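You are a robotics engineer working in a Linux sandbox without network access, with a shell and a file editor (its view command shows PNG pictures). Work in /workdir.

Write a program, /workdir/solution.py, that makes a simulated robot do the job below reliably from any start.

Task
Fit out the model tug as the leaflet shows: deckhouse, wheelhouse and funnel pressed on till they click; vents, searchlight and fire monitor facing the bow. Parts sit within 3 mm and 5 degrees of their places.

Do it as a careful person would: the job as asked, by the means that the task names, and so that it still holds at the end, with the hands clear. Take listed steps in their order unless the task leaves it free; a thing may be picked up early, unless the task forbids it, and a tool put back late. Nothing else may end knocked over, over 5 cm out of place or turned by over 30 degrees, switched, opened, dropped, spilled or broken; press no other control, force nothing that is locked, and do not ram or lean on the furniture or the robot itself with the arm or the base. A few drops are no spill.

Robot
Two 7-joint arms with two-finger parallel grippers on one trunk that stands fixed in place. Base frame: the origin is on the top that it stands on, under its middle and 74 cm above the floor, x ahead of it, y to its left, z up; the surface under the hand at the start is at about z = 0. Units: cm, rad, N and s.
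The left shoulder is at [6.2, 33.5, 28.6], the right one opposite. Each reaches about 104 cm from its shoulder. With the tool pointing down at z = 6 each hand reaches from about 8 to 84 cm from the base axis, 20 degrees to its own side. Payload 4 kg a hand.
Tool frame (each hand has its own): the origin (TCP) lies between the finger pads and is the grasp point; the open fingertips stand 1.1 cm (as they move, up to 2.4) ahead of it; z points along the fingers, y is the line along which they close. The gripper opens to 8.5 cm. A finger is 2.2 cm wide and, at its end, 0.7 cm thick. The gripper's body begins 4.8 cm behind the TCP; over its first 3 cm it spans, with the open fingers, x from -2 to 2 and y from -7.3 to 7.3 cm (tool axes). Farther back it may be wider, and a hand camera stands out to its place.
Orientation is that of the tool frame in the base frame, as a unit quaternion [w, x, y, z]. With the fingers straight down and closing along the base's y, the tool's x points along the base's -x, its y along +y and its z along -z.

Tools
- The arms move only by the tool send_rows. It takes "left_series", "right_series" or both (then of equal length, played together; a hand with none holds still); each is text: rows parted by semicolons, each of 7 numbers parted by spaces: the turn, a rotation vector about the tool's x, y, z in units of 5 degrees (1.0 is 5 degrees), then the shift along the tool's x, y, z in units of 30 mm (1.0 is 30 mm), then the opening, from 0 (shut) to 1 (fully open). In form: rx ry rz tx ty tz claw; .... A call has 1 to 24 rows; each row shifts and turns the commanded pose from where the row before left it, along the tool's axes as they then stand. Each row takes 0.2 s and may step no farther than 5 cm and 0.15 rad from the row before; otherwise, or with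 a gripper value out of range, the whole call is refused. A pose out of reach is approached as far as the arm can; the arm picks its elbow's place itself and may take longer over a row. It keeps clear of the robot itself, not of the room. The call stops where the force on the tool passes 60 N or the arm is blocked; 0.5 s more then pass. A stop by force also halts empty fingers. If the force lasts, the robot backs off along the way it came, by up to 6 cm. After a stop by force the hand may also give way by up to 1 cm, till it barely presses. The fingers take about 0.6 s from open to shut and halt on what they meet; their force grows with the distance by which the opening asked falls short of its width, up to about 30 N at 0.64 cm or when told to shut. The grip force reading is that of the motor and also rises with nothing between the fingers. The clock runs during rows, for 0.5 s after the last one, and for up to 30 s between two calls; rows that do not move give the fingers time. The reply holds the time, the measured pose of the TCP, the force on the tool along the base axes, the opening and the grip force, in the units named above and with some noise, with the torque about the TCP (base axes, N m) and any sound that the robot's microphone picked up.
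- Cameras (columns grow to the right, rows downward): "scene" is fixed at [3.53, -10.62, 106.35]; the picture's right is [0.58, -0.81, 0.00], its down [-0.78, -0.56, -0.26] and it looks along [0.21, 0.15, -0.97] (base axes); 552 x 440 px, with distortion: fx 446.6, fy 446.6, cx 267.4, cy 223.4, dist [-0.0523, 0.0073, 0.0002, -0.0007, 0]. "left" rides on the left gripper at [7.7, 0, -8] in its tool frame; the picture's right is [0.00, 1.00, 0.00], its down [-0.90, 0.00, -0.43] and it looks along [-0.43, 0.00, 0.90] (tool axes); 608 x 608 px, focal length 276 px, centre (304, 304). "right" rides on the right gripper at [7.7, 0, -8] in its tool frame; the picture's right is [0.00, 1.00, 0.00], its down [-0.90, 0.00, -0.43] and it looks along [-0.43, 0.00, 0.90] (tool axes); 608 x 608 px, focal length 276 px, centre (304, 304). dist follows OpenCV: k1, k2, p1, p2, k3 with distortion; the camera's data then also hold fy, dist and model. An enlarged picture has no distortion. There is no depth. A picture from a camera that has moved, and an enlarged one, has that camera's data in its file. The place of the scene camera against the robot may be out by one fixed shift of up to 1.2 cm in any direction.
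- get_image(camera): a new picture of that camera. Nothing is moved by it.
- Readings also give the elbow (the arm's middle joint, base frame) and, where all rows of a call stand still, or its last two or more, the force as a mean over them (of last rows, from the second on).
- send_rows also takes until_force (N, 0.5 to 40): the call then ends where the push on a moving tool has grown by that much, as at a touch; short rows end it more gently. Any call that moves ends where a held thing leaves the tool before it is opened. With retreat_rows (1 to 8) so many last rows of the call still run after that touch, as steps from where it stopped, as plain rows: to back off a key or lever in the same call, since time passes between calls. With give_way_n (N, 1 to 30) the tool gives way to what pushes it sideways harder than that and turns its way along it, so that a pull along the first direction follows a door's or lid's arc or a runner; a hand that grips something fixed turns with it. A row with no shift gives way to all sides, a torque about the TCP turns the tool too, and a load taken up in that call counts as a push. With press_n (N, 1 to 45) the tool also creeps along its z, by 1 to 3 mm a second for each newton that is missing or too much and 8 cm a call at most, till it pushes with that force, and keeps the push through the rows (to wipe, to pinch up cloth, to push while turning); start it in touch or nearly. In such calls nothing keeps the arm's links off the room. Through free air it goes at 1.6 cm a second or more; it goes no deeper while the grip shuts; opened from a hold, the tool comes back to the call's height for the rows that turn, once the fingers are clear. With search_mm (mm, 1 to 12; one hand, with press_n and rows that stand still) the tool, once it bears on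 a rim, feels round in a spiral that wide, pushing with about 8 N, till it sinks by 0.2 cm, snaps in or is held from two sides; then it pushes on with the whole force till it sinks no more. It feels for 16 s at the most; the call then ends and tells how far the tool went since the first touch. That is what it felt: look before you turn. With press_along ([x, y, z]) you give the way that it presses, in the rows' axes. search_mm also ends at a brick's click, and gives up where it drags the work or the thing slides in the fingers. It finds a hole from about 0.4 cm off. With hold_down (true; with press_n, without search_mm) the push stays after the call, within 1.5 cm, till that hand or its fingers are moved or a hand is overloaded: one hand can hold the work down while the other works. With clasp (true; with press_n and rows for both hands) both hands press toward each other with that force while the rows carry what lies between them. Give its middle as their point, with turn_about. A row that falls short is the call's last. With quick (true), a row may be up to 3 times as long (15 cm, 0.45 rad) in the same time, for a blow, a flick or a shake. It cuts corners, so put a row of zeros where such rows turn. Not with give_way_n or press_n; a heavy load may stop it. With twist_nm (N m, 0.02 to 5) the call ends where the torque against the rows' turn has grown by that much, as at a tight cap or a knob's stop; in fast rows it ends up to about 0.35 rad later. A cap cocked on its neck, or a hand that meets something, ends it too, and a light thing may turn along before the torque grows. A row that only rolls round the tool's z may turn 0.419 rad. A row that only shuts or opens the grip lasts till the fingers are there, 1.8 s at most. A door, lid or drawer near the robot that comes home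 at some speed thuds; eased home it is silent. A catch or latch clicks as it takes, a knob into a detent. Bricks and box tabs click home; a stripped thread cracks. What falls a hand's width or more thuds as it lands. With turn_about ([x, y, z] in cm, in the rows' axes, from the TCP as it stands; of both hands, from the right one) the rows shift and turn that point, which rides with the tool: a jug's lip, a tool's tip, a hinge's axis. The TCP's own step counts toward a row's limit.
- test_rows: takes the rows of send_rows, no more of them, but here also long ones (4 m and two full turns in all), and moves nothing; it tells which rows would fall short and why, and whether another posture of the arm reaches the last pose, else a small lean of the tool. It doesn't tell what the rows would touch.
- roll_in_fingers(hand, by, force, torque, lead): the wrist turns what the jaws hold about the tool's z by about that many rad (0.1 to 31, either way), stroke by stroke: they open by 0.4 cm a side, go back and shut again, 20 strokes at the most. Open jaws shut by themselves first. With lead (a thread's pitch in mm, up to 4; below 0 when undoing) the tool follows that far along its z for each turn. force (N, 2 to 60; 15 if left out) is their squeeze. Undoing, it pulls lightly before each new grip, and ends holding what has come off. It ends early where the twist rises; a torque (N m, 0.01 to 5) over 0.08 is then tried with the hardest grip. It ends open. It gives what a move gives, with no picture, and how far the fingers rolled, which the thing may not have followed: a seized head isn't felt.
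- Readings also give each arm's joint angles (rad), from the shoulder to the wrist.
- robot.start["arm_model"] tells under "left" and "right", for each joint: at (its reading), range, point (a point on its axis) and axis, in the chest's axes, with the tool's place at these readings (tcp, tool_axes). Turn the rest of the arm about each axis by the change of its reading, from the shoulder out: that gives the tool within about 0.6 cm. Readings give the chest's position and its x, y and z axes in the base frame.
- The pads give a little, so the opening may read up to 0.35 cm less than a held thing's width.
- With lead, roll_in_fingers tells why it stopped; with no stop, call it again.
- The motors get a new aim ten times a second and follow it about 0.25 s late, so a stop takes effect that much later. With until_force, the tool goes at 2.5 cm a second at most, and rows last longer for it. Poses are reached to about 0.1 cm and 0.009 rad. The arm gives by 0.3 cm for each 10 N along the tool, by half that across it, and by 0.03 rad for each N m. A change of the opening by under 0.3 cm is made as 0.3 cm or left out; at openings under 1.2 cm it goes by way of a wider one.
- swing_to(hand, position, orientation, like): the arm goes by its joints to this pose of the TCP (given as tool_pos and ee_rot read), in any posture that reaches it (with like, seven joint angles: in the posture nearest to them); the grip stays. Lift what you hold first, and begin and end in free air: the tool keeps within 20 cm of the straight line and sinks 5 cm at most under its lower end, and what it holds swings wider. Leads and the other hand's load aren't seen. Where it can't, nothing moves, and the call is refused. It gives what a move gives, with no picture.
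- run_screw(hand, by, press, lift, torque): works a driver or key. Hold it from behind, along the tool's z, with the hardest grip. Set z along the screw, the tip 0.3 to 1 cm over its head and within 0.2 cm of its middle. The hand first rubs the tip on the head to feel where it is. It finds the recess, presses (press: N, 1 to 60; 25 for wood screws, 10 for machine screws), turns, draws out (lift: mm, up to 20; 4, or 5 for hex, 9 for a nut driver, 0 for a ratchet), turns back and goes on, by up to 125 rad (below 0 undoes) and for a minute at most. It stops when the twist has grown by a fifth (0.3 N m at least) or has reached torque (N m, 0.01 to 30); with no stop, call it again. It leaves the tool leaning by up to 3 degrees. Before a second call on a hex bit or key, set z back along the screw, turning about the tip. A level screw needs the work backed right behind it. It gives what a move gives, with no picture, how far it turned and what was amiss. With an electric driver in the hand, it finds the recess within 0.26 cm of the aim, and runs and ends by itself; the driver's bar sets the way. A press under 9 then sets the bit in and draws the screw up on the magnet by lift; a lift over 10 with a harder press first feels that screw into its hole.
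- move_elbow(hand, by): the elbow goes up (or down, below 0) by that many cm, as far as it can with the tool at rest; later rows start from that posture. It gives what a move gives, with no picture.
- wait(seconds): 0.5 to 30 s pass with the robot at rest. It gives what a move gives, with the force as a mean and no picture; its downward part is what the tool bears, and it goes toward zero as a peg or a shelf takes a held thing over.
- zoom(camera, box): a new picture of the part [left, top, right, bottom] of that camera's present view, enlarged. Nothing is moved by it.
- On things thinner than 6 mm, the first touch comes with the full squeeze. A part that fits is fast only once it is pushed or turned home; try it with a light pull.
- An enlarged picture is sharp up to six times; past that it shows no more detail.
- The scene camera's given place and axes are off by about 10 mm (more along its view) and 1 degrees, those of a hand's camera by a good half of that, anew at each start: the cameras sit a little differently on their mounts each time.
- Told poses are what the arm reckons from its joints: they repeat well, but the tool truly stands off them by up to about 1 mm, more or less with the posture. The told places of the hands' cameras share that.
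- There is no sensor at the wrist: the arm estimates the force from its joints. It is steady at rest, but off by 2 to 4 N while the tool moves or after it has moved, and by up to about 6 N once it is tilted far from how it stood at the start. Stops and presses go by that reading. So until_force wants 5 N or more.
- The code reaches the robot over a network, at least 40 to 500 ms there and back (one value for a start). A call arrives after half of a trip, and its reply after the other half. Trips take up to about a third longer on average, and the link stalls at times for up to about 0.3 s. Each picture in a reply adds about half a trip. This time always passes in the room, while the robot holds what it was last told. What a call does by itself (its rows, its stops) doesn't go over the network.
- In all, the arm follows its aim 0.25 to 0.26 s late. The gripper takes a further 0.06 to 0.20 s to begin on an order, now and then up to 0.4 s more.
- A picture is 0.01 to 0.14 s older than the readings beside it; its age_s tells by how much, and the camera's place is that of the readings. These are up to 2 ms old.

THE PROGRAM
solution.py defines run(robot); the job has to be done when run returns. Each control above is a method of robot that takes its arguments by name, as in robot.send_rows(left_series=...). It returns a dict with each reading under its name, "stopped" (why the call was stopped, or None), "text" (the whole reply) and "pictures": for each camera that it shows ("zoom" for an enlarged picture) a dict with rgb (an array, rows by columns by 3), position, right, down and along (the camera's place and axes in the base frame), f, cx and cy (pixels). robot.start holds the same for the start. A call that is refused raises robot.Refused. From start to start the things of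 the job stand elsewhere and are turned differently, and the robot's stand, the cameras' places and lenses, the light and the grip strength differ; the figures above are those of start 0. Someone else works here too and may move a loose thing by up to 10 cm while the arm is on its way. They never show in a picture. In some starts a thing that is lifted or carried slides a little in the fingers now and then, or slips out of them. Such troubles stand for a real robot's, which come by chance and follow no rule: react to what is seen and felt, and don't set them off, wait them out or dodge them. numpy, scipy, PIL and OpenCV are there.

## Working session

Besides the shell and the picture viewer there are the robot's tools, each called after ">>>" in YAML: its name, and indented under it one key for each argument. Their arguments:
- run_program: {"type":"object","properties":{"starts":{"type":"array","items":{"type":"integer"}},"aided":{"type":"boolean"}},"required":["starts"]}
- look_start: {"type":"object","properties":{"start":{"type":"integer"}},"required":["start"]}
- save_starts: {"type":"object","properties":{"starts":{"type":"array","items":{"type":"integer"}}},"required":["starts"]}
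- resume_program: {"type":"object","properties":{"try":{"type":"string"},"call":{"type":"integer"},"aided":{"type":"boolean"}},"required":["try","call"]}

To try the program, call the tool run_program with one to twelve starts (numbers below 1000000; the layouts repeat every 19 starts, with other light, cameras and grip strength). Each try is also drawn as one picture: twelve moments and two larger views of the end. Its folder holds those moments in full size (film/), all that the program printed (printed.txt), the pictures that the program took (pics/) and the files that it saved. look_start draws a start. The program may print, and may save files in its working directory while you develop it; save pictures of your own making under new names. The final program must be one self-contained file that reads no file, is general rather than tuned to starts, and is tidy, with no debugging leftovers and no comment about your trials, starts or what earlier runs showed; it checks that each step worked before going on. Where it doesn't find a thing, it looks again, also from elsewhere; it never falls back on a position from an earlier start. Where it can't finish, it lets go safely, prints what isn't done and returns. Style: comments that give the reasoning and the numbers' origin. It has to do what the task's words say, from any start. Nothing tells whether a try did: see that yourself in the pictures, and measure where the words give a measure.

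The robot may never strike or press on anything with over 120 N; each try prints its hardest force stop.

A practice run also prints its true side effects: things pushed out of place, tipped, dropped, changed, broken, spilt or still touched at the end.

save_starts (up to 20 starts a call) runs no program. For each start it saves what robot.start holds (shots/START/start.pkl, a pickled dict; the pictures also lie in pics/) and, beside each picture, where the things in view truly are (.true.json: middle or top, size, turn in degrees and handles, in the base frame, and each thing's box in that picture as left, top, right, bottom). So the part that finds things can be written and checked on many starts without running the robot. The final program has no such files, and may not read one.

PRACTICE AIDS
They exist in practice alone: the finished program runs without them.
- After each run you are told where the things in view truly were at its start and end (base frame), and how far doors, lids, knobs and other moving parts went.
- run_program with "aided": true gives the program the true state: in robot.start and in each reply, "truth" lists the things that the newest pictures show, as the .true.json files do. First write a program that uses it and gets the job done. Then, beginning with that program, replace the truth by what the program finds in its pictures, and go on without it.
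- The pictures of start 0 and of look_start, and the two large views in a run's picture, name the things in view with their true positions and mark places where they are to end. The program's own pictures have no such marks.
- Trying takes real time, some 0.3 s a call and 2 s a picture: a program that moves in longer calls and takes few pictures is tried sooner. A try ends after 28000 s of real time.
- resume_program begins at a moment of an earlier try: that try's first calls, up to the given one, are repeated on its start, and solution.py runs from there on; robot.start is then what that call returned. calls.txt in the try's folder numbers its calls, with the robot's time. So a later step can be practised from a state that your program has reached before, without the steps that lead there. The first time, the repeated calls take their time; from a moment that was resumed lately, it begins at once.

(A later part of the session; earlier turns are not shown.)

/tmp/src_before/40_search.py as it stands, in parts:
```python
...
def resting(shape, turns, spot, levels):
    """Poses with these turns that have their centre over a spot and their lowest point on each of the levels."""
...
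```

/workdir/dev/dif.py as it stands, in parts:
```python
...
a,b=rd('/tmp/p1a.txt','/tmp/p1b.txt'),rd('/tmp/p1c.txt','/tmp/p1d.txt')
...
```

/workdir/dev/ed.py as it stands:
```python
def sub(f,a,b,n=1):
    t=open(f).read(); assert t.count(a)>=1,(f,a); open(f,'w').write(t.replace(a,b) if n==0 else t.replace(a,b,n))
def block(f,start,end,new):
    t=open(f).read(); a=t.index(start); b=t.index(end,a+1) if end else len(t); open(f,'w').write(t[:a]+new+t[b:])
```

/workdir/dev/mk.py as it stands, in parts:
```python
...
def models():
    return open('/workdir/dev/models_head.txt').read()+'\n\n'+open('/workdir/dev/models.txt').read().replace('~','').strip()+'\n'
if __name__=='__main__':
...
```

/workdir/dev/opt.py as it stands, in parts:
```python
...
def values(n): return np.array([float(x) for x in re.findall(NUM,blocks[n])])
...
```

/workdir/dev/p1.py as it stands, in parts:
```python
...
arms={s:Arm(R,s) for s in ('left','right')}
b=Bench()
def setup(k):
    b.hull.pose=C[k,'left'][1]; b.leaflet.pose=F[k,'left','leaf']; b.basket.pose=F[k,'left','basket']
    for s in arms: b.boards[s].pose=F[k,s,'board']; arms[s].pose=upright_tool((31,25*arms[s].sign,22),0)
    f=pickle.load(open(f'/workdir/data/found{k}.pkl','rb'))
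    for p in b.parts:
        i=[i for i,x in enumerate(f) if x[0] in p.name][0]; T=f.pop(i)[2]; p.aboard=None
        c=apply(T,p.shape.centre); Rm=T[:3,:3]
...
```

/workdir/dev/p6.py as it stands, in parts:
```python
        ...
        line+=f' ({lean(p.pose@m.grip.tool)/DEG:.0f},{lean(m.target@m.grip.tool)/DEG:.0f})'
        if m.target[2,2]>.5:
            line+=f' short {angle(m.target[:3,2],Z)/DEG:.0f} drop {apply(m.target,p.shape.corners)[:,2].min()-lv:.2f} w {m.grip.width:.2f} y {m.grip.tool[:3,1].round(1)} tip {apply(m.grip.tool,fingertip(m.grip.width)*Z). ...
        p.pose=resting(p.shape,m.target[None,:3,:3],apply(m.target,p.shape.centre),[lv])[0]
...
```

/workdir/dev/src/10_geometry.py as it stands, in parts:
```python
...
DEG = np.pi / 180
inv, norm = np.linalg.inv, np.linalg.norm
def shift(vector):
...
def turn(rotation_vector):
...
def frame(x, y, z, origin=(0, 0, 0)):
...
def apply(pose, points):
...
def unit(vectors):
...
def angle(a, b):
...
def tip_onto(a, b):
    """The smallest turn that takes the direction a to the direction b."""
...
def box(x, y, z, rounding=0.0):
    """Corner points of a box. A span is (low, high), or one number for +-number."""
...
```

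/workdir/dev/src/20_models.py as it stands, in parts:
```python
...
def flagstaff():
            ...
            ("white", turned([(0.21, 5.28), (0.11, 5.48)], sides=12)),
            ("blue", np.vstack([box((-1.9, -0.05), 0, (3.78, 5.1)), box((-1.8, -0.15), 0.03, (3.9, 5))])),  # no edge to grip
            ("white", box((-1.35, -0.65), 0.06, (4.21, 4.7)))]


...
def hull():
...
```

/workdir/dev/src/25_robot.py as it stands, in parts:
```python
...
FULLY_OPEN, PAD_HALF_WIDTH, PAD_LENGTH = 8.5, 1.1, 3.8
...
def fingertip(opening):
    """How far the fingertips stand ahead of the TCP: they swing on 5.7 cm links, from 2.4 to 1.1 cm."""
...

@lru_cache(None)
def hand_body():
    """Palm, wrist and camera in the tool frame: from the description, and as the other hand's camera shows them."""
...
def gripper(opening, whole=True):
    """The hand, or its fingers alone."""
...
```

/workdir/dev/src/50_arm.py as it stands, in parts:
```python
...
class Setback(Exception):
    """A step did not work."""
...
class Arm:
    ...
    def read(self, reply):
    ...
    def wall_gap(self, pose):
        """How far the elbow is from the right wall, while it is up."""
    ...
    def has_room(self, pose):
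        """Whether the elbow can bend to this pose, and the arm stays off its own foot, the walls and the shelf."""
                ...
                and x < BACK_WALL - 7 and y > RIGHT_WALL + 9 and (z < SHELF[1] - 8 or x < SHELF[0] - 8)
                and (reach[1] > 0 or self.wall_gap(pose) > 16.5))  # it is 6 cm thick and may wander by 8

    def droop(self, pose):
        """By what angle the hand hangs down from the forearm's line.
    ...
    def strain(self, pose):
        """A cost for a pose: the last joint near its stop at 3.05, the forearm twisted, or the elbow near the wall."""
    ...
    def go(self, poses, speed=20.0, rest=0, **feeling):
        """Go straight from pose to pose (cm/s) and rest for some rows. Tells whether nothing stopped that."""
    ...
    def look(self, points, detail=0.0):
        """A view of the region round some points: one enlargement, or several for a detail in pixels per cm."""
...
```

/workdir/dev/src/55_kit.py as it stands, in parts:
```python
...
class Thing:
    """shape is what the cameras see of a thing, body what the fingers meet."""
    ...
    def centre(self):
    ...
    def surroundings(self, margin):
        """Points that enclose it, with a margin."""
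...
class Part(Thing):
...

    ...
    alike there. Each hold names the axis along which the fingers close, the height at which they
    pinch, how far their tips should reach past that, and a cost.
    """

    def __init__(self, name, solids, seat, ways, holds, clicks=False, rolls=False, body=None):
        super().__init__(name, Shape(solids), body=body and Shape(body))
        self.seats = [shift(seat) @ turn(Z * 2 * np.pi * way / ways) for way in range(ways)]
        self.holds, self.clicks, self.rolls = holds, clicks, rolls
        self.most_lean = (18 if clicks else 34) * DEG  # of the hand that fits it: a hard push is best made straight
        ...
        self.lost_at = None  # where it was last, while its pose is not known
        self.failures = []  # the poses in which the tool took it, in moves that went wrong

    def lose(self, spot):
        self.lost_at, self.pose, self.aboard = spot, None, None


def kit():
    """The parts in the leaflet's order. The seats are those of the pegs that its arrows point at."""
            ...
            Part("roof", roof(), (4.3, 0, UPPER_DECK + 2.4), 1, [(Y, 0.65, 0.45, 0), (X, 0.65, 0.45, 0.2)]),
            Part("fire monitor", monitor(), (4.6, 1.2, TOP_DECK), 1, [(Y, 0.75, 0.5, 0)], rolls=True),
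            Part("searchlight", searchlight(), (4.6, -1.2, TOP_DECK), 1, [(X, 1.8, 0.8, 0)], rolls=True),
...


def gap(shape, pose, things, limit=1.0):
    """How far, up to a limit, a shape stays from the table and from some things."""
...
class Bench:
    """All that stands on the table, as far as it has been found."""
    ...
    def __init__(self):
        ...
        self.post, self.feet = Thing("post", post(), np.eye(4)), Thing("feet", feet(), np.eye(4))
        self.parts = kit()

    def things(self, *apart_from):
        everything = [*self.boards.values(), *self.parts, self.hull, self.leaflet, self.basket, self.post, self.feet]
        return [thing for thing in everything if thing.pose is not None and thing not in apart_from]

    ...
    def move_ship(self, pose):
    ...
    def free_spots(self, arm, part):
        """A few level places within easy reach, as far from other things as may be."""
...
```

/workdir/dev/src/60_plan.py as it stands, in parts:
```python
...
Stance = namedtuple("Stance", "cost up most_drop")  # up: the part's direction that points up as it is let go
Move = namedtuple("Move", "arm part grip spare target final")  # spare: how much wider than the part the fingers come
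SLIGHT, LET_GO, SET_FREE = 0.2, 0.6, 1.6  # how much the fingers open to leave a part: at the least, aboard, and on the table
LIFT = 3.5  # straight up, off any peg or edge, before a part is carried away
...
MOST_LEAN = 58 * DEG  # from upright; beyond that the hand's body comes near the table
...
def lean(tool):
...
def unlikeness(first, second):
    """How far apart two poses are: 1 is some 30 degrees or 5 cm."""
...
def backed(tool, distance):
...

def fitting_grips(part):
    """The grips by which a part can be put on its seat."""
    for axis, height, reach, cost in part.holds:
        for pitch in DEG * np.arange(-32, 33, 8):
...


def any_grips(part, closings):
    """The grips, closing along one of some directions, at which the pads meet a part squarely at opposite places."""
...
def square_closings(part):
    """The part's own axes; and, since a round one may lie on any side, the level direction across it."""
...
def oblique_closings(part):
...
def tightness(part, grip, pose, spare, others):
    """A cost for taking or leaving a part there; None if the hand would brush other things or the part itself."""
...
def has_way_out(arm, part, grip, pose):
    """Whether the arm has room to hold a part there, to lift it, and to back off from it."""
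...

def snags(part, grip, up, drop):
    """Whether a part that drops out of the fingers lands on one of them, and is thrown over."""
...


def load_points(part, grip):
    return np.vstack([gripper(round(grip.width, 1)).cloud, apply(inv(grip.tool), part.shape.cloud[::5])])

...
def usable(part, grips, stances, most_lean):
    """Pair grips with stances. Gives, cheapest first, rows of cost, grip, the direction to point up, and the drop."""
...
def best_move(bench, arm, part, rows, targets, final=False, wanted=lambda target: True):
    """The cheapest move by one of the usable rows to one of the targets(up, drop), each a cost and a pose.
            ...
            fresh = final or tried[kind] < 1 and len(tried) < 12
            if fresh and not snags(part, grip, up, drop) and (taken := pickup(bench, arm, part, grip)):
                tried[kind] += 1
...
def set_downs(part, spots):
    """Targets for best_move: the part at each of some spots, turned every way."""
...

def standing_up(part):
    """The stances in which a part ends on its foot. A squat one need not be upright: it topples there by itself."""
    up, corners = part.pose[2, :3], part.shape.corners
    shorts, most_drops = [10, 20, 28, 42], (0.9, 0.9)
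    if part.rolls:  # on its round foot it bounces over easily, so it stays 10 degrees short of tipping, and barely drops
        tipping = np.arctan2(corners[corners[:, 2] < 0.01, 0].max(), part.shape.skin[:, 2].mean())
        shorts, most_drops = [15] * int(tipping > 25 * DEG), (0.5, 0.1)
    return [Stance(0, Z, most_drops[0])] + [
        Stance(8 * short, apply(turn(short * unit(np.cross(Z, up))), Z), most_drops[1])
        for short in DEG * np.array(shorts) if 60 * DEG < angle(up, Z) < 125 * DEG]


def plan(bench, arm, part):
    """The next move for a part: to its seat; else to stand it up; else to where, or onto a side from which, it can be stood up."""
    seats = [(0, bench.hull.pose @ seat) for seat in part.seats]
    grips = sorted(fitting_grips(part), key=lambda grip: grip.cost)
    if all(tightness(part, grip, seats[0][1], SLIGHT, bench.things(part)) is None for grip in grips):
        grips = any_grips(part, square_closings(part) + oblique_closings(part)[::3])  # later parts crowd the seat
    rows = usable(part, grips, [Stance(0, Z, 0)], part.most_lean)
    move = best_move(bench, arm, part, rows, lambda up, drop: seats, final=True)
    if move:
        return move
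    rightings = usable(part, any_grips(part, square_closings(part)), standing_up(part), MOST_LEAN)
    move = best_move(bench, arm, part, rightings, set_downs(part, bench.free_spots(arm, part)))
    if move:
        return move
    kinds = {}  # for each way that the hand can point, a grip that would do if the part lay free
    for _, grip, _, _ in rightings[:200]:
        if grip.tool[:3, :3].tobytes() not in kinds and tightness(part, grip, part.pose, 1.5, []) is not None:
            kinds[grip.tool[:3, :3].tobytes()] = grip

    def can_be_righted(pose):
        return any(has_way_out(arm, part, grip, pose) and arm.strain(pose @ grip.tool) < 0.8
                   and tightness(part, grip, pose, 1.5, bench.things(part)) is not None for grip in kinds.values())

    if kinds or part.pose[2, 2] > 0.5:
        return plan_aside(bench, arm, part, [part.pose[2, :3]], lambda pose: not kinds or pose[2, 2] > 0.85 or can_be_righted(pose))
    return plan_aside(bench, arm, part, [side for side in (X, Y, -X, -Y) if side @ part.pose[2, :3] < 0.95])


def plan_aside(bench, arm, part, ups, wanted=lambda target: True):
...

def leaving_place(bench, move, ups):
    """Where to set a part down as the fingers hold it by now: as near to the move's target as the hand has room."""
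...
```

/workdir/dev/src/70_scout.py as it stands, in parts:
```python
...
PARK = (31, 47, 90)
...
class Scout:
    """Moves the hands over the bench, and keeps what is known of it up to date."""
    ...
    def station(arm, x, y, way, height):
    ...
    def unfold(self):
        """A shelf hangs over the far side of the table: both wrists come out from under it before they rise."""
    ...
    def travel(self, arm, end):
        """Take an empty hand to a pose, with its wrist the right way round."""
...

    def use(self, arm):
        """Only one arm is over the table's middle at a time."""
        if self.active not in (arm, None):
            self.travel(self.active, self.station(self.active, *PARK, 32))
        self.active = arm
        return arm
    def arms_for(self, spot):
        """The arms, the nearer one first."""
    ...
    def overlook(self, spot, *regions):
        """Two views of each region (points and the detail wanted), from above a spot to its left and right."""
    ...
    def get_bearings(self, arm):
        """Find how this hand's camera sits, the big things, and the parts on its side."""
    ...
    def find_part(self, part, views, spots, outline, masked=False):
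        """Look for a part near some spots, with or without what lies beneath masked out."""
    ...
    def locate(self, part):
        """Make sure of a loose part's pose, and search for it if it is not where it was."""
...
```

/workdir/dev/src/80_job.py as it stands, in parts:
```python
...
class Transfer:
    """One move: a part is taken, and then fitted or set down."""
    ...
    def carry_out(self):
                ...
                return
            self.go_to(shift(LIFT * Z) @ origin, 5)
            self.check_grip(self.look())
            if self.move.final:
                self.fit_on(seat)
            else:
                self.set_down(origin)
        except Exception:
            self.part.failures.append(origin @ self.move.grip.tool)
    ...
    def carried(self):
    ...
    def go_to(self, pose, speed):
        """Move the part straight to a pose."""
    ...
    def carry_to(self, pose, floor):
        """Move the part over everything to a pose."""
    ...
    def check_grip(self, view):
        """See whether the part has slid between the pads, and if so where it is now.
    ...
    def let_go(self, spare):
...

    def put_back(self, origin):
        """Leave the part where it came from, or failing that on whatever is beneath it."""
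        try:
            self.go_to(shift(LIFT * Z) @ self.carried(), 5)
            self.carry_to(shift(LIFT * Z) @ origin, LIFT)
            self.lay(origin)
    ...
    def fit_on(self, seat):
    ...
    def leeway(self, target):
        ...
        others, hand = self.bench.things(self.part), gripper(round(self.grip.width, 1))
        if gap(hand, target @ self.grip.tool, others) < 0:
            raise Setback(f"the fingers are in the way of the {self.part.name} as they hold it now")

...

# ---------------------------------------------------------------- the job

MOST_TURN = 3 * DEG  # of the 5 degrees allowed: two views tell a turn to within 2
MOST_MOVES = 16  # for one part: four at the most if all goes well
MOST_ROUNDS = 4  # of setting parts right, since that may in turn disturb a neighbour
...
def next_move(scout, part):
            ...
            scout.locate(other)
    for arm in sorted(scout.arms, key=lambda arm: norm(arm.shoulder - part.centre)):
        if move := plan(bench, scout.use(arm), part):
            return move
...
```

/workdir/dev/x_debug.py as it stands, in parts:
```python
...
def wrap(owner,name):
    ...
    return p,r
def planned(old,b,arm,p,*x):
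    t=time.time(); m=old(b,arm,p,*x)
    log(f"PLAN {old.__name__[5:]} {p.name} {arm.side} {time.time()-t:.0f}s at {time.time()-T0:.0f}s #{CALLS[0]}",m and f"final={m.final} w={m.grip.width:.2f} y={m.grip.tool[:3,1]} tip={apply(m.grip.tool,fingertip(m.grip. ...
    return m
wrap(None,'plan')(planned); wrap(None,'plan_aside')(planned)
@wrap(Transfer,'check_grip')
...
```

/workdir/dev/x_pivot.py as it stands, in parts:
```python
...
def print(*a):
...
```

```bash
cd /workdir/dev; python3 - <<'E'
from ed import *
sub('src/50_arm.py',"and (reach[1] > 0 or self.wall_gap(pose) > 16.5))  # it is 6 cm thick and may wander by 8","and self.wall_gap(pose) > 16.5)  # the elbow's radius is 6 cm, and it may wander by 8")
sub('models.txt','''            ("blue", box((~-1.9, -0.05), ~0.03, (~3.78, ~5.1))), ("white", box((~-1.35, ~-0.65), 0.06, (~4.21, ~4.7)))]''',
'''            ("blue", np.vstack([box((-1.9, -0.05), 0, (3.78, 5.1)), box((-1.8, -0.15), 0.03, (3.9, 5))])),  # no edge to grip
            ("white", box((-1.35, -0.65), 0.06, (4.21, 4.7)))]''')
f='src/55_kit.py'
sub(f,'''    pinch, how far their tips should reach past that, and a cost.
''','''    pinch, how far their tips should reach past that, and a cost. A part with a handle, which is
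    a hold on its head, can be passed from hand to hand.
''')
sub(f,"rolls=False, body=None):","rolls=False, body=None, handle=None):")
sub(f,"self.holds, self.clicks, self.rolls = holds, clicks, rolls","self.holds, self.clicks, self.rolls, self.handle = holds, clicks, rolls, handle")
sub(f,"in moves that went wrong\n","in moves that went wrong\n        self.dead_ends = []  # its own poses from which it had to be moved aside\n")
sub(f,"[(Y, 0.75, 0.5, 0)], rolls=True)","[(Y, 0.75, 0.5, 0)], rolls=True,\n                 handle=(Y, 1.7, 0.45, 0))")
sub(f,"        self.parts = kit()\n","        self.waiting_hand = Thing(\"hand\", None)  # while a part is passed on, each hand is in the other's way\n        self.parts = kit()\n")
sub(f,"self.post, self.feet]\n","self.post, self.feet,\n                      self.waiting_hand]\n")

f='src/60_plan.py'
sub(f,'''Move = namedtuple("Move", "arm part grip spare target final")  # spare: how much wider than the part the fingers come''',
'''# spare: how much wider than the part the fingers come; final: the target is its seat; taker: the arm that takes it over there
Move = namedtuple("Move", "arm part grip spare target final taker", defaults=[None])''')
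sub(f,'''def fitting_grips(part):
    """The grips by which a part can be put on its seat."""
    for axis, height, reach, cost in part.holds:''','''def grips_from_above(part, holds):
    """The grips, by some of its holds, with which a part can be put on its foot."""
    for axis, height, reach, cost in holds:''')
block(f,"def snags(","def load_points","")
sub(f,"if fresh and not snags(part, grip, up, drop) and (taken","if fresh and (taken")
block(f,"def standing_up(","def leaving_place",'''def standing_up(part):
    """The stances in which a part ends on its foot.

    A squat one need not be upright: it topples there by itself. One on a round foot would roll over
    instead, and one with a handle must not even drop, because that would land on a finger.
    """
    if part.rolls:
        return [Stance(0, Z, 0.1 if part.handle else 0.5)]
    up = part.pose[2, :3]
    shorts = DEG * np.array([10, 20, 28, 42] if 60 * DEG < angle(up, Z) < 125 * DEG else [])
    return [Stance(0, Z, 0.9)] + [Stance(8 * short, apply(turn(short * unit(np.cross(Z, up))), Z), 0.9) for short in shorts]


def within_grasp(bench, arm, part, grips, pose):
    """Whether an arm could easily take a part in some pose by one of some grips."""
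    return any(has_way_out(arm, part, grip, pose) and arm.strain(pose @ grip.tool) < 0.8
               and tightness(part, grip, pose, 1.5, bench.things(part)) is not None for grip in grips)


def plan(bench, arm, other_arm, part):
    """The next move for a part: to its seat; else to stand it up; else to where, or onto a side from which, that can be done."""
    seats = [(0, bench.hull.pose @ seat) for seat in part.seats]
    grips = sorted(grips_from_above(part, part.holds), key=lambda grip: grip.cost)
    if all(tightness(part, grip, seats[0][1], SLIGHT, bench.things(part)) is None for grip in grips):
        grips = any_grips(part, square_closings(part) + oblique_closings(part)[::3])  # later parts crowd the seat
    rows = usable(part, grips, [Stance(0, Z, 0)], part.most_lean)
    if move := best_move(bench, arm, part, rows, lambda up, drop: seats, final=True):
        return move
    up, grips = part.pose[2, :3], list(any_grips(part, square_closings(part)))
    passes = passing_grips(part, grips)
    if move := plan_pass(bench, arm, other_arm, part, passes):
        return move
    rightings = usable(part, grips, standing_up(part), MOST_LEAN)
    if move := best_move(bench, arm, part, rightings, set_downs(part, bench.free_spots(arm, part))):
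        return move
    kinds = {}  # for each way that the hand can point, a grip that would do if the part lay free
    for _, grip, _, _ in passes[:50] + rightings[:200]:
        if grip.tool[:3, :3].tobytes() not in kinds and tightness(part, grip, part.pose, 1.5, []) is not None:
            kinds[grip.tool[:3, :3].tobytes()] = grip
    if kinds:
        return plan_aside(bench, arm, part, [up], lambda pose: pose[2, 2] > 0.85 or within_grasp(bench, arm, part, kinds.values(), pose))
    return plan_aside(bench, arm, part, [up] if up[2] > 0.5 else [side for side in (X, Y, -X, -Y) if side @ up < 0.95])


def plan_aside(bench, arm, part, ups, wanted=lambda target: True):
    """A move that takes a part to a new place where there is room: upright, or else with one of some directions up."""
    def promising(target):
        return all(unlikeness(target, pose) > 1.2 for pose in part.dead_ends) and wanted(target)

    part.dead_ends.append(part.pose)
    for closings in (square_closings(part), oblique_closings(part)):
        rows = usable(part, any_grips(part, closings), standing_up(part)[:1] + [Stance(1, up, 0.7) for up in ups], MOST_LEAN)
        if move := best_move(bench, arm, part, rows, set_downs(part, bench.free_spots(arm, part)), wanted=promising):
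            return move
    return None


def passing_grips(part, grips):
    """The usable grips that hold a lying part out half upright, with the pads 0.4 cm short of the fingers that are to take it."""
    if not part.handle or abs(part.pose[2, 2]) > 0.5:
        return []
    _, height, reach, _ = part.handle
    low = [grip for grip in grips if apply(grip.tool, gripper(round(grip.width, 1)).solids[0])[:, 2].max() < height - reach - 0.4]
    return usable(part, low, [Stance(0, unit(1.2 * Z + part.pose[2, :3]), 2)], MOST_LEAN)


def plan_pass(bench, arm, taker, part, rows):
    """A move that holds a part out to the other arm: low over the table and near its middle, if that can be."""
    if not rows:
        return None
    handles = sorted(grips_from_above(part, [part.handle]), key=lambda grip: grip.cost)[:2]
    spots = sorted(bench.free_spots(arm, part), key=lambda spot: abs(spot[1]))
    in_the_air = set_downs(part, [spot + height * Z for height in (LIFT, 9, 15) for spot in spots[:6]])

    def targets(up, drop):
        return [(cost, pose) for cost, pose in in_the_air(up, drop) if pose[1, 2] * taker.sign > 0.45]

    move = best_move(bench, arm, part, rows, targets, wanted=lambda pose: within_grasp(bench, taker, part, handles, pose))
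    return move and move._replace(taker=taker)


def plan_take_over(bench, arm, part):
    """The move that takes a part out of the other hand and stands it up."""
    rows = usable(part, grips_from_above(part, [part.handle]), standing_up(part), MOST_LEAN)
    move = best_move(bench, arm, part, rows, set_downs(part, bench.free_spots(arm, part)))
    if not move:
        raise Setback(f"the {arm.side} hand cannot take the {part.name} over")
    return move


''')

f='src/70_scout.py'
sub(f,'''    def use(self, arm):
        """Only one arm is over the table's middle at a time."""
        if self.active not in (arm, None):
            self.travel(self.active, self.station(self.active, *PARK, 32))
''','''    def park(self, arm):
        self.travel(arm, self.station(arm, *PARK, 32))

    def use(self, arm):
        """Only one arm is over the table's middle at a time."""
        if self.active not in (arm, None):
            self.park(self.active)
''')
f='src/80_job.py'
sub(f,"            self.go_to(shift(LIFT * Z) @ origin, 5)\n","            self.go_to(shift(LIFT * Z) @ self.carried(), 5)\n")
sub(f,'''                self.fit_on(seat)
            else:''','''                self.fit_on(seat)
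            elif self.move.taker:
                self.pass_on()
            else:''')
sub(f,'''    def put_back(self, origin):
        """Leave the part where it came from, or failing that on whatever is beneath it."""
''','''    def hold_still(self):
        self.bench.waiting_hand = Thing("hand", gripper(round(self.grip.width, 1)), self.arm.pose)

    def pass_on(self):
        """Hold the part out, and have the other hand take it."""
        self.carry_to(self.move.target @ self.move.grip.tool @ inv(self.grip.tool), LIFT)
        self.check_grip(self.look())
        self.hold_still()
        try:
            TakeOver(self, plan_take_over(self.bench, self.move.taker, self.part)).carry_out()
        finally:
            self.bench.waiting_hand.pose = None

    def put_back(self, origin):
        """Leave the part where it came from, or failing that on whatever is beneath it."""
        if not has_way_out(self.arm, self.part, self.grip, origin):  # it has turned in the fingers: they go back to where they were
            origin = origin @ self.move.grip.tool @ inv(self.grip.tool)
''')
sub(f,'''        if gap(hand, target @ self.grip.tool, others) < 0:
            raise Setback(f"the fingers are in the way of the {self.part.name} as they hold it now")''',
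'''        if gap(hand, target @ self.grip.tool, others) < 0 or not self.arm.has_room(target @ self.grip.tool):
            raise Setback(f"the {self.part.name} cannot be fitted as the fingers hold it now")''')
sub(f,'''

# ---------------------------------------------------------------- the job
''','''

class TakeOver(Transfer):
    """A move that begins in the other hand."""

    def __init__(self, giver, move):
        super().__init__(giver.scout, move)
        self.giver = giver

    def take(self):
        try:
            super().take()
        except Exception:
            self.arm.go([backed(self.arm.pose, 4)], 8)
            self.scout.park(self.arm)
            raise
        self.giver.let_go(SET_FREE)
        self.giver.arm.go([backed(self.giver.arm.pose, 6)], 8)
        self.hold_still()
        self.scout.use(self.arm)
        self.bench.waiting_hand.pose = None
        return self.move.target  # it has no other place to be put back in


# ---------------------------------------------------------------- the job
''')
sub(f,'''    for arm in sorted(scout.arms, key=lambda arm: norm(arm.shoulder - part.centre)):
        if move := plan(bench, scout.use(arm), part):''','''    for arm, other_arm in itertools.permutations(sorted(scout.arms, key=lambda arm: norm(arm.shoulder - part.centre))):
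        if move := plan(bench, scout.use(arm), other_arm, part):''')
sub('x_debug.py','''def planned(old,b,arm,p,*x):
    t=time.time(); m=old(b,arm,p,*x)''','''def planned(old,b,arm,*x):
    t=time.time(); m=old(b,arm,*x); p=[q for q in x if isinstance(q,Part)][0]''')
sub('x_debug.py',"wrap(None,'plan_aside')(planned)","wrap(None,'plan_aside')(planned); wrap(None,'plan_take_over')(planned)")
sub('x_debug.py','f"final={m.final} w','f"final={m.final}{\' PASS\'*bool(m.taker)} w')
sub('p1.py',"b=Bench()\n","b=Bench()\n_plan=plan\ndef plan(b,arm,p): return _plan(b,arm,[a for a in arms.values() if a is not arm][0],p)\n")
sub('p1.py',"p.aboard=None","p.aboard=None; p.dead_ends=[]")
sub('p6.py',"        if m.target[2,2]>.5:\n","""        if m.taker:
            line+=f' PASS w {m.grip.width:.2f} y {m.grip.tool[:3,1].round(1)} tip {apply(m.grip.tool,fingertip(m.grip.width)*Z).round(2)} at {m.target[:3,3].round()} {m.target[:3,2].round(1)}'
            p.pose=m.target; b.waiting_hand=Thing('hand',gripper(round(m.grip.width,1)),m.target@m.grip.tool); m.taker.pose=Scout.station(m.taker,*PARK,32)
            try: m=plan_take_over(b,m.taker,p); line+=f' ({lean(p.pose@m.grip.tool)/DEG:.0f},{lean(m.target@m.grip.tool)/DEG:.0f}) spare {m.spare} tip {apply(m.grip.tool,fingertip(m.grip.width)*Z).round(2)} w {m.grip.width:.2f}'
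            except Setback as e: line+=str(e)
            b.waiting_hand.pose=None; break
        if m.target[2,2]>.5:
""")
E
grep -n "fitting_grips" src/*.py *.py | cut -c1-80; python3 mk.py x_debug.py; export OMP_NUM_THREADS=1; (python3 p6.py 2 10 10 10 10 10 10 10 10 10 10 10 10 > /tmp/o1.txt 2>&1 &  python3 p6.py 3 4 4 4 4 7 7 7 11 11 11 5 5 5 12 12 12 > /tmp/o2.txt 2>&1; wait); cat /tmp/o1.txt /tmp/o2.txt | sed 's/  */ /g'
```

```text
15 fire monitor [-0.2 -1. -0. ] (24,54) PASS w 2.11 y [ 0. 0. -1.] tip [-0.6 0.08 1.05] at [ 31. -17. 11.] [0.2 0.6 0.8]the left hand cannot take the fire monitor over 4s
4 fire monitor [-0.2 1. 0. ] (0,50) PASS w 1.10 y [ 1. 0.2 -0. ] tip [ 0.04 -0.18 -0.29] at [ 35. -27. 17.] [-0.4 0.5 0.8] (40,0) spare 1.5 tip [0. 0. 1.25] w 0.72 2s
13 fire monitor [-0.2 1. -0. ] (0,50) PASS w 1.10 y [ 1. 0.2 -0. ] tip [ 0.04 -0.18 -0.29] at [ 38. -15. 17.] [0.2 0.6 0.8] (40,0) spare 1.5 tip [0. 0. 1.25] w 0.72 2s
13 fire monitor [-0.2 1. -0. ] (0,50) PASS w 1.10 y [ 1. 0.2 -0. ] tip [ 0.04 -0.18 -0.29] at [ 38. -15. 17.] [0.2 0.6 0.8] (40,0) spare 1.5 tip [0. 0. 1.25] w 0.72 2s
6 fire monitor [-0.2 -1. -0. ] (24,54) PASS w 2.11 y [ 0. 0. -1.] tip [-0.6 0.08 1.05] at [ 39. -12. 5.] [0.2 0.6 0.8]the left hand cannot take the fire monitor over 3s
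13 fire monitor [-0.2 1. -0. ] (32,57) PASS w 2.11 y [-0. -0. -1.] tip [0.83 0.36 1.05] at [ 38. -15. 6.] [0.2 0.6 0.8]the left hand cannot take the fire monitor over 1s
15 fire monitor [-0.2 1. -0. ] (0,50) PASS w 2.11 y [-0. -0. -1.] tip [-0.48 -0.48 1.05] at [ 29. -21. 17.] [-0.4 0.5 0.8]the left hand cannot take the fire monitor over 3s
3 fire monitor [-0.2 1. -0. ] (0,50) PASS w 2.10 y [-0. -0. -1.] tip [-0.56 -0.16 1.05] at [ 50. -22. 10.] [-0.2 0.6 0.8]the left hand cannot take the fire monitor over 2s
4 fire monitor [-0.2 1. -0. ] (0,50) PASS w 2.10 y [-0. -0. -1.] tip [-0.62 -0.51 1.05] at [ 35. -27. 17.] [-0.4 0.5 0.8]the left hand cannot take the fire monitor over 3s
6 fire monitor [-0.2 -1. 0. ] (0,50) PASS w 2.19 y [ 0. -0. -1.] tip [-0.21 0.41 1.09] at [ 39. -12. 17.] [0.2 0.6 0.8]the left hand cannot take the fire monitor over 2s
7 fire monitor [-0.2 -1. -0. ] (24,54) PASS w 2.11 y [ 0. 0. -1.] tip [-0.6 0.08 1.05] at [ 39. -13. 5.] [0.2 0.6 0.8]the left hand cannot take the fire monitor over 3s
5 fire monitor [-0.2 1. -0. ] (0,50) PASS w 1.10 y [ 1. 0.2 -0. ] tip [ 0.04 -0.18 -0.29] at [ 41. -18. 16.] [-0.2 0.6 0.8] (40,0) spare 1.5 tip [0. 0. 1.25] w 0.72 2s
15 flagstaff [ 0.1 -1. -0.1] (0,0) (56,39) short 0 drop 0.17 w 1.07 y [-1. -0.1 -0. ] tip [ 0.05 -0.44 0.64] cost 1.4 clear 0.12 3s
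1 flagstaff [ 0.1 1. -0.1] (0,0) (56,39) short 0 drop 0.18 w 1.07 y [ 1. -0.1 -0. ] tip [0.05 0.44 0.63] cost 1.8 clear 0.12 3s
4 flagstaff [ 0.1 1. -0.1] (56,39) short 0 drop 0.18 w 1.07 y [ 1. -0.1 -0. ] tip [0.05 0.44 0.63] cost 1.8 clear 0.12 1s
4 flagstaff [ 0.1 1. -0.1] (10,10) (40,55) short 0 drop 0.43 w 1.07 y [-1. 0.1 0. ] tip [0.03 0.23 0.59] cost 1.6 clear 0.12 7s
0 funnel [ 0.4 -0.9 -0. ] (48,42) short 0 drop -0.00 w 2.58 y [-0.9 -0.4 -0. ] tip [-0.16 0.39 1.42] cost 0.2 clear 0.12 3s
0 funnel [-0.6 0.8 -0. ] (56,34) short 0 drop -0.00 w 2.70 y [ 0.8 0.6 -0. ] tip [ 0.09 -0.11 3.8 ] cost 0.6 clear 0.30 2s
14 funnel [-0.8 0.6 -0. ] (0,0) (56,34) short 0 drop -0.00 w 2.59 y [ 0.6 0.8 -0. ] tip [ 0.23 -0.17 1.41] cost 0.2 clear 0.16 8s
11 searchlight [0.1 1. 0. ] (16,16) (32,56) short 0 drop 0.01 w 1.39 y [-1. 0.1 0. ] tip [0.04 0.16 1.02] cost 0.7 clear 0.16 2s
11 searchlight [0.8 0.6 0.1] (24,50) (40,50) short 0 drop -0.00 w 1.29 y [ 0. -1. -0.] tip [ 0.29 -0. 1.19] cost 0.5 clear 0.23 6s
2 searchlight [-1. -0. 0.1] (10,10) (40,44) short 0 drop 0.00 w 1.29 y [ 0. -1. 0.] tip [-0.17 -0.01 1. ] cost 0.5 clear 0.12 4s
13 port vent [-1. 0. 0.1] (0,0) (48,38) short 0 drop 0.06 w 1.00 y [-0. -1. 0.] tip [-0.57 0. 0.74] cost 1.2 clear 0.39 18s
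11 port vent [0.2 1. 0. ] (8,8) (48,42) short 0 drop 0.04 w 1.31 y [ 1. -0.2 -0. ] tip [0.18 0.32 0.81] cost 1.5 clear 0.12 3s
18 port vent [0.2 1. 0. ] (49,42) short 0 drop 0.00 w 1.31 y [1. 0. 0.] tip [0.06 0.69 1.75] cost 2.2 clear 0.20 1s
14 mast [ 1. 0.1 -0.1] (8,8) (56,37) short 0 drop -0.00 w 1.28 y [ 0. -1. -0.] tip [ 0.58 -0. 1.1 ] cost 1.8 clear 0.26 2s
7 mast [ 1. -0.1 -0.1] (48,45) short 0 drop 0.00 w 0.61 y [-0.1 -1. -0. ] tip [ 0.33 -0.02 2.48] cost 1.5 clear 0.12 1s
7 mast [-1. 0.1 -0.1] (48,45) short 0 drop -0.00 w 1.28 y [ 0. -1. 0.] tip [-0.5 -0. 1.08] cost 1.6 clear 0.27 1s
```

```bash
cd /workdir/dev; python3 - <<'E'
from ed import *
f='src/60_plan.py'
sub(f,'''    low = [grip for grip in grips if apply(grip.tool, gripper(round(grip.width, 1)).solids[0])[:, 2].max() < height - reach - 0.4]
''','''    low = [grip for grip in grips if apply(grip.tool, pads(grip.width))[:, 2].max() < height - reach - 0.4]
''')
sub('src/25_robot.py','''@lru_cache(None)
def hand_body''','''def pads(opening):
    """The corners of both pads' faces in the tool frame."""
    return box(PAD_HALF_WIDTH, opening / 2, (fingertip(opening) - PAD_LENGTH, fingertip(opening)))


@lru_cache(None)
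def hand_body''')
E
export OMP_NUM_THREADS=1; python3 p6.py 2 10 10 10 10 10 10 10 10 10 10 10 10 | sed 's/  */ /g'; python3 - <<'E'
import sys; sys.argv=['x','2']
exec(open('p6.py').read())
setup(13); p=b.parts[10]
for q in b.parts[:10]: q.aboard=q.seats[0]
b.move_ship(b.hull.pose); arm,tk=arms['right'],arms['left']
rows=passing_grips(p,list(any_grips(p,square_closings(p)))); print(len(rows))
handles = sorted(grips_from_above(p, [p.handle]), key=lambda grip: grip.cost)[:2]
for c,g,u,d in rows[:2]:
  for h in (3.5,9,15):
    for _,T in set_downs(p,[np.array([38,-15,.88+h])])(u,d):
        if T[1,2]>.45: print(h,T[:3,2].round(1),has_way_out(arm,p,g,T),round(arm.strain(T@g.tool),2),[(has_way_out(tk,p,k,T),round(tk.droop(T@k.tool),2),round(tk.strain(T@k.tool),2),tightness(p,k,T,1.5,b.things(p)) is not None) for k in handles].__repr__().replace('np.','').replace('float64',''))
E
```

```text
15 fire monitor [-0.2 -1. -0. ] (14,52) PASS w 1.10 y [-1. 0. -0.] tip [ 0. 0.02 -0.29] at [ 31. -17. 11.] [0.2 0.6 0.8] (40,0) spare 1.5 tip [0. 0. 1.25] w 0.72 2s
4 fire monitor [-0.2 1. 0. ] (0,50) PASS w 1.10 y [ 1. 0.2 -0. ] tip [ 0.04 -0.18 -0.29] at [ 35. -27. 17.] [-0.4 0.5 0.8] (40,0) spare 1.5 tip [0. 0. 1.25] w 0.72 1s
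13 fire monitor [-0.2 1. -0. ] (0,50) PASS w 1.10 y [ 1. 0.2 -0. ] tip [ 0.04 -0.18 -0.29] at [ 38. -15. 17.] [0.2 0.6 0.8] (40,0) spare 1.5 tip [0. 0. 1.25] w 0.72 1s
13 fire monitor [-0.2 1. -0. ] (0,50) PASS w 1.10 y [ 1. 0.2 -0. ] tip [ 0.04 -0.18 -0.29] at [ 38. -15. 17.] [0.2 0.6 0.8] (40,0) spare 1.5 tip [0. 0. 1.25] w 0.72 1s
6 fire monitor [-0.2 -1. -0. ] (0,50) PASS w 1.10 y [-1. 0.2 -0. ] tip [ 0.05 0.18 -0.29] at [ 39. -12. 16.] [0.2 0.6 0.8] (40,0) spare 1.5 tip [0. 0. 1.25] w 0.72 1s
13 fire monitor [-0.2 1. -0. ] (8,8) (0,50) PASS w 1.10 y [ 1. 0.2 -0. ] tip [ 0.04 -0.18 -0.29] at [ 38. -15. 17.] [0.2 0.6 0.8] (40,0) spare 1.5 tip [0. 0. 1.25] w 0.72 2s
15 fire monitor [-0.2 1. -0. ] (0,50) PASS w 1.10 y [ 1. 0.2 -0. ] tip [ 0.04 -0.18 -0.29] at [ 29. -21. 17.] [-0.4 0.5 0.8] (40,0) spare 1.5 tip [0. 0. 1.25] w 0.72 1s
3 fire monitor [-0.2 1. -0. ] (8,8) (0,50) PASS w 1.10 y [-1. -0.2 0. ] tip [ 0.04 -0.18 -0.29] at [ 50. -22. 10.] [-0.2 0.6 0.8] (40,0) spare 1.5 tip [0. 0. 1.25] w 0.72 2s
4 fire monitor [-0.2 1. -0. ] (0,0) (0,50) PASS w 1.10 y [ 1. 0.2 -0. ] tip [ 0.04 -0.18 -0.29] at [ 35. -27. 17.] [-0.4 0.5 0.8] (40,0) spare 1.5 tip [0. 0. 1.25] w 0.72 2s
6 fire monitor [-0.2 -1. 0. ] (24,24) (0,50) PASS w 1.10 y [-1. 0.2 -0. ] tip [ 0.05 0.18 -0.29] at [ 39. -12. 16.] [0.2 0.6 0.8] (40,0) spare 1.5 tip [0. 0. 1.25] w 0.72 4s
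7 fire monitor [-0.2 -1. -0. ] (14,52) PASS w 1.10 y [-1. 0. -0.] tip [ 0. 0.02 -0.29] at [ 33. -13. 11.] [0.2 0.6 0.8] (40,0) spare 1.5 tip [0. 0. 1.25] w 0.72 1s
5 fire monitor [-0.2 1. -0. ] (0,50) PASS w 1.10 y [ 1. 0.2 -0. ] tip [ 0.04 -0.18 -0.29] at [ 41. -18. 16.] [-0.2 0.6 0.8] (40,0) spare 1.5 tip [0. 0. 1.25] w 0.72 1s
0
```

```bash
cd /workdir/dev; ls /workdir/runs | tail -4; export OMP_NUM_THREADS=1; python3 - <<'E'
import sys; sys.argv=['x','2']
exec(open('p6.py').read())
for k in range(19):
    setup(k); print(k,[(p.name[:6],p.pose[2,:3].round(1).tolist()) for p in b.parts if p.pose[2,2]<.9], 'min y %.0f'%min(p.centre[1] for p in b.parts))
setup(13); p=b.parts[10]
for q in b.parts[:10]: q.aboard=q.seats[0]
b.move_ship(b.hull.pose); arm,tk=arms['right'],arms['left']
p.pose=resting(p.shape,tip_onto(unit(np.array([-.22,.97,-.05])),Z)[None,:3,:3],p.centre,[.9])[0]
rows=passing_grips(p,list(any_grips(p,square_closings(p)))); print(len(rows))
handles = sorted(grips_from_above(p, [p.handle]), key=lambda grip: grip.cost)[:2]
for c,g,u,d in rows[:1]:
  for h in (3.5,9,15):
    for _,T in set_downs(p,[np.array([38,-15,.88+h])])(u,d):
        if T[1,2]>.45: print(h,T[:3,2].round(1),has_way_out(arm,p,g,T),round(arm.strain(T@g.tool),2),[(bool(has_way_out(tk,p,k,T)),float(round(tk.droop(T@k.tool),2)),float(round(tk.strain(T@k.tool),2)),tightness(p,k,T,1.5,b.things(p)) is not None) for k in handles])
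E
```

```text
026_start275
027_start266
027_start274
027_start275
0 [('windla', [0.9, 0.0, -0.4]), ('winch', [1.0, -0.0, -0.2])] min y -39
1 [('funnel', [-0.2, -1.0, -0.0])] min y -38
2 [('port v', [0.2, -1.0, 0.0])] min y -41
3 [('windla', [0.4, 0.3, 0.9]), ('port v', [0.2, -1.0, 0.0])] min y -31
4 [('funnel', [0.3, -1.0, -0.0])] min y -36
5 [('starbo', [-1.0, -0.0, 0.1]), ('funnel', [0.8, -0.6, -0.0]), ('mast', [1.0, 0.1, -0.1])] min y -47
6 [] min y -41
7 [('search', [0.0, -1.0, 0.0])] min y -33
8 [('port v', [0.2, 1.0, 0.1]), ('fire m', [-0.3, 1.0, -0.0])] min y -33
9 [] min y -40
10 [] min y -30
11 [] min y -38
12 [('lifebo', [1.0, -0.0, 0.2])] min y -40
13 [] min y -31
14 [('port v', [-0.3, 0.8, 0.5])] min y -36
15 [('lifebo', [1.0, 0.0, 0.2])] min y -31
16 [] min y -33
17 [('windla', [0.4, 0.3, 0.9])] min y -41
18 [('lifebo', [-1.0, 0.0, 0.2]), ('port v', [0.2, 1.0, -0.0]), ('funnel', [0.1, -1.0, 0.0]), ('mast', [-1.0, 0.1, -0.1])] min y -42
48
3.5 [0.2 0.6 0.8] False 3.19 [(True, 0.28, 0.47, True), (True, 0.28, 0.53, True)]
3.5 [-0.1  0.6  0.8] True 1.69 [(False, -0.24, 1.43, True), (False, -0.24, 1.46, True)]
3.5 [-0.4  0.5  0.8] True 0.69 [(False, -0.37, 2.34, True), (False, -0.37, 2.3, True)]
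9 [0.2 0.6 0.8] False 2.99 [(True, 0.39, 0.37, True), (True, 0.39, 0.46, True)]
9 [-0.1  0.6  0.8] True 1.04 [(False, -0.08, 1.01, True), (False, -0.08, 1.07, True)]
9 [-0.4  0.5  0.8] True 0.5 [(False, -0.2, 1.96, True), (False, -0.2, 1.89, True)]
15 [0.2 0.6 0.8] True 1.18 [(True, 0.52, 0.29, True), (True, 0.52, 0.4, True)]
15 [-0.1  0.6  0.8] True 0.35 [(False, 0.1, 0.54, True), (False, 0.1, 1.04, True)]
15 [-0.4  0.5  0.8] True 0.26 [(False, -0.0, 2.52, True), (False, -0.0, 0.77, True)]
```

```bash
cd /workdir/dev; python3 - <<'E'
from ed import *
f='src/60_plan.py'
sub(f,'''    return usable(part, low, [Stance(0, unit(1.2 * Z + part.pose[2, :3]), 2)], MOST_LEAN)
''','''    up = part.pose[2, :3]
    return usable(part, low, [Stance(0, unit(1.2 * Z + up + roll * np.cross(Z, up)), 2) for roll in (0, -0.6, 0.6)], MOST_LEAN)


def handle_grips(part):
    """The square grip on the handle, with the hand either way round. A pitched one would dip towards the other hand."""
    return sorted(grips_from_above(part, [part.handle]), key=lambda grip: grip.cost)[:2]
''')
sub(f,'''    handles = sorted(grips_from_above(part, [part.handle]), key=lambda grip: grip.cost)[:2]
    spots = sorted(bench.free_spots(arm, part), key=lambda spot: abs(spot[1]))
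''','''    handles, spots = handle_grips(part), sorted(bench.free_spots(arm, part), key=lambda spot: abs(spot[1]))
''')
sub(f,"usable(part, grips_from_above(part, [part.handle]), standing_up(part), MOST_LEAN)","usable(part, handle_grips(part), standing_up(part), MOST_LEAN)")
E
export OMP_NUM_THREADS=1; python3 p6.py 2 10 10 10 10 10 10 10 10 10 10 10 10 | sed 's/  */ /g' | cut -c1-170; cp /tmp/p1c.txt /tmp/p1a.txt; cp /tmp/p1d.txt /tmp/p1b.txt; cut -d: -f1 /tmp/p1a.txt | xargs; cut -d: -f1 /tmp/p1b.txt | xargs; cat dif.py
```

```text
15 fire monitor [-0.2 -1. -0. ] (14,52) PASS w 1.10 y [-1. 0. -0.] tip [ 0. 0.02 -0.29] at [ 31. -17. 11.] [0.2 0.6 0.8] (40,0) spare 1.5 tip [0. 0. 1.25] w 0.72 1s
4 fire monitor [-0.2 1. 0. ] (0,50) PASS w 1.10 y [ 1. 0.2 -0. ] tip [ 0.04 -0.18 -0.29] at [ 35. -27. 17.] [-0.4 0.5 0.8] (40,0) spare 1.5 tip [0. 0. 1.25] w 0.72 1s
13 fire monitor [-0.2 1. -0. ] (0,50) PASS w 1.10 y [ 1. 0.2 -0. ] tip [ 0.04 -0.18 -0.29] at [ 38. -15. 17.] [0.2 0.6 0.8] (40,0) spare 1.5 tip [0. 0. 1.25] w 0.72 1s
13 fire monitor [-0.2 1. -0. ] (0,50) PASS w 1.10 y [ 1. 0.2 -0. ] tip [ 0.04 -0.18 -0.29] at [ 38. -15. 17.] [0.2 0.6 0.8] (40,0) spare 1.5 tip [0. 0. 1.25] w 0.72 1s
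6 fire monitor [-0.2 -1. -0. ] (0,50) PASS w 1.10 y [-1. 0.2 -0. ] tip [ 0.05 0.18 -0.29] at [ 39. -12. 16.] [0.2 0.6 0.8] (40,0) spare 1.5 tip [0. 0. 1.25] w 0.72 1s
13 fire monitor [-0.2 1. -0. ] (8,8) (0,50) PASS w 1.10 y [ 1. 0.2 -0. ] tip [ 0.04 -0.18 -0.29] at [ 38. -15. 17.] [0.2 0.6 0.8] (40,0) spare 1.5 tip [0. 0. 1.25] w 0.72
15 fire monitor [-0.2 1. -0. ] (0,50) PASS w 1.10 y [ 1. 0.2 -0. ] tip [ 0.04 -0.18 -0.29] at [ 29. -21. 17.] [-0.4 0.5 0.8] (40,0) spare 1.5 tip [0. 0. 1.25] w 0.72 1s
3 fire monitor [-0.2 1. -0. ] (8,8) (0,50) PASS w 1.10 y [-1. -0.2 0. ] tip [ 0.04 -0.18 -0.29] at [ 50. -22. 10.] [-0.2 0.6 0.8] (40,0) spare 1.5 tip [0. 0. 1.25] w 0.72
4 fire monitor [-0.2 1. -0. ] (0,0) (0,50) PASS w 1.10 y [ 1. 0.2 -0. ] tip [ 0.04 -0.18 -0.29] at [ 35. -27. 17.] [-0.4 0.5 0.8] (40,0) spare 1.5 tip [0. 0. 1.25] w 0.72
6 fire monitor [-0.2 -1. 0. ] (24,24) (0,50) PASS w 1.10 y [-1. 0.2 -0. ] tip [ 0.05 0.18 -0.29] at [ 39. -12. 16.] [0.2 0.6 0.8] (40,0) spare 1.5 tip [0. 0. 1.25] w 0.72
7 fire monitor [-0.2 -1. -0. ] (14,52) PASS w 1.10 y [-1. 0. -0.] tip [ 0. 0.02 -0.29] at [ 33. -13. 11.] [0.2 0.6 0.8] (40,0) spare 1.5 tip [0. 0. 1.25] w 0.72 1s
5 fire monitor [-0.2 1. -0. ] (0,50) PASS w 1.10 y [ 1. 0.2 -0. ] tip [ 0.04 -0.18 -0.29] at [ 41. -18. 16.] [-0.2 0.6 0.8] (40,0) spare 1.5 tip [0. 0. 1.25] w 0.72 1s
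0 1 2 3 4 5 6 7 8
9 10 11 12 13 14 15 16 17 18
import re,sys
def rd(*f): return {l.split(':')[0]:re.findall(r'(?:deckh|windl|winch|lifeb|flags|port |starb|funne|wheel|roof|fire |searc|mast)(?:<\d+>|\([^)]*\)| NONE!!)*',re.sub(r' \d+s\)',')',l).replace('0,0)',')')) for x in f for l in open(x)}
a,b=rd('/tmp/p1a.txt','/tmp/p1b.txt'),rd('/tmp/p1c.txt','/tmp/p1d.txt')
for k in b:
    for x,y in zip(a[k],b[k]):
        if x!=y: print(k,x,'->',y)
```

```bash
cd /workdir/dev; python3 - <<'E'
from ed import *
f='src/60_plan.py'
sub(f,'''    up = part.pose[2, :3]
    return usable(part, low, [Stance(0, unit(1.2 * Z + up + roll * np.cross(Z, up)), 2) for roll in (0, -0.6, 0.6)], MOST_LEAN)
''','''    return usable(part, low, [Stance(0, unit(1.2 * Z + part.pose[2, :3]), 2)], MOST_LEAN)
''')
E
cat > x_pass.py <<'E'
def confirm(self,part):
    spot=part.centre; (close,)=self.overlook(spot,(part.surroundings(3),0)); self.find_part(part,close,[spot],.45)
    if part.pose is None: part.lose(spot)
    return part.pose is not None
Scout.confirm=confirm
def fit_out(robot,scout):
    rng=np.random.default_rng(int(abs(robot.start['pictures']['left']['f'])*1000)); b=scout.bench
    scout.unfold()
    for arm in scout.arms: scout.get_bearings(arm)
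    for i in (10,)*NPASS:
        p=b.parts[i]; line=p.name[-7:]+':'
        if time.time()-T0>TPASS: break
        try:
            scout.locate(p); p.failures=[]; p.dead_ends=[]
            if p.pose[2,2]>.9:
                arm=scout.use(scout.arms_for(p.centre)[0])
                rows=usable(p,any_grips(p,[Y]),[Stance(rng.uniform(0,4),unit(u+1.1*Z),.9) for u in (Y,-Y)],MOST_LEAN); tg=set_downs(p,b.free_spots(scout.arms[rng.integers(3)//2],p))
                m=best_move(b,arm,p,rows,lambda u,d:[(rng.uniform(0,3),t) for c,t in tg(u,d)])
                if not m: builtins.print(line,'cannot lay'); continue
                log('LAY',p.name); Transfer(scout,m).carry_out()
            for _ in range(4):
                m=next_move(scout,p)
                if p.pose[2,2]>.9: line+=' UP'; break
                if m.final: line+=' final?'; break
                line+=f' ({lean(p.pose@m.grip.tool)/DEG:.0f},{lean(m.target@m.grip.tool)/DEG:.0f}{" pass"*bool(m.taker)})'
                try: Transfer(scout,m).carry_out()
                except (Setback,robot.Refused) as e: line+=f' [{str(e)[-48:]}]'
        except Setback as e: line+=f' [{e}]'
        builtins.print(line); log('RESULT',line)
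    TRUTH.clear(); raise Setback('end')
@wrap(None,'fit_out')
def _(old,*a):
    try: old(*a)
    except Exception: log(traceback.format_exc()); raise
def print(*a):
    log('!!',*a)
    if 'real' in a[0] or 'Stopped' in a[0]: builtins.print(*a)
def verdict(r): pass
NPASS,TPASS=2,600
E
python3 mk.py x_debug.py x_pass.py; export OMP_NUM_THREADS=1; (python3 p1.py 0 1 2 3 4 5 6 7 8 > /tmp/p1c.txt 2>&1 & python3 p1.py 9 10 11 12 13 14 15 16 17 18 > /tmp/p1d.txt 2>&1; wait); python3 dif.py; cat /tmp/p1c.txt /tmp/p1d.txt | awk '{print $1,$NF}' | xargs
```

```text
0 windl<115>(y~24,24)<115>(y32,55)(x) -> windl<115>(y~24,24)<115>(y48,47)(x)
0 winch<104>(y16,46)(y) -> winch<104>(y24,38)(y)
2 roof<21>(x13,8) -> roof<21>(x5,16)
3 port <90>(z24,24T)<90>(x49,42)(x) -> port <90>(z24,24T)<90>(x~40,50)(x)
4 funne<92>(x~24,24)<92>(x~40,37)(x) -> funne<92>(x~24,24)<92>(x~48,44 d0.1)(x)
5 starb<86>(y8,8)<86>(y56,30)(x) -> starb<86>(y24,24)<86>(y48,38 d0.1)(x)
5 funne<90>(z)<90>(y~48,42)(x~) -> funne<90>(z8,8)<90>(y~56,34)(x~)
5 mast<93>(y5,5)<93>(y56,37)(x) -> mast<93>(y8,8)<93>(y48,45)(x)
7 searc<89>(z8,8)<89>(x32,57)(x) -> searc<89>(z1,1)<89>(x32,57)(x)
8 fire <91>(x~8,8)<91>(x~48,28)(y) -> fire <91>(x~8,8)<91>(x~8,43 d0.5)(y)
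12 winch(y8,8)(y) -> winch(y)(y)
12 searc(x24,24) -> searc(y16,16)(x8,8)
13 winch(y)(y) -> winch(y8,8)(y)
14 port <58>(x~16,16)<58>(x58,0) -> port <58>(x~16,16)<58>(x28,32)
17 windl<28>(y17,23)(x) -> windl<28>(y18,31)(x)
17 fire (y32,32) -> fire (y~24,24)(y)
17 searc(y16,16)(x) -> searc(y24,24)(x)
18 lifeb<80>(y24,24)<80>(y48,32) -> lifeb<80>(y24,24)<80>(y24,46)(x)
18 port <90>(x~8,8t)<90>(x~40,50)(x) -> port <90>(x~)<90>(x~40,50)(x)
18 funne<89>(z8,8)<89>(x56,33)(x~) -> funne<89>(z8,8)<89>(x40,49)(y~)
18 mast<93>(z32,32)<93>(y40,53)(x) -> mast<93>(y40,40)<93>(y40,53)(x)
0: 53s 1: 20s 2: 85s 3: 18s 4: 27s 5: 46s 6: 9s 7: 12s 8: 13s 9: 12s 10: 21s 11: 63s 12: 21s 13: 32s 14: 35s 15: 37s 16: 21s 17: 28s 18: 45s
```

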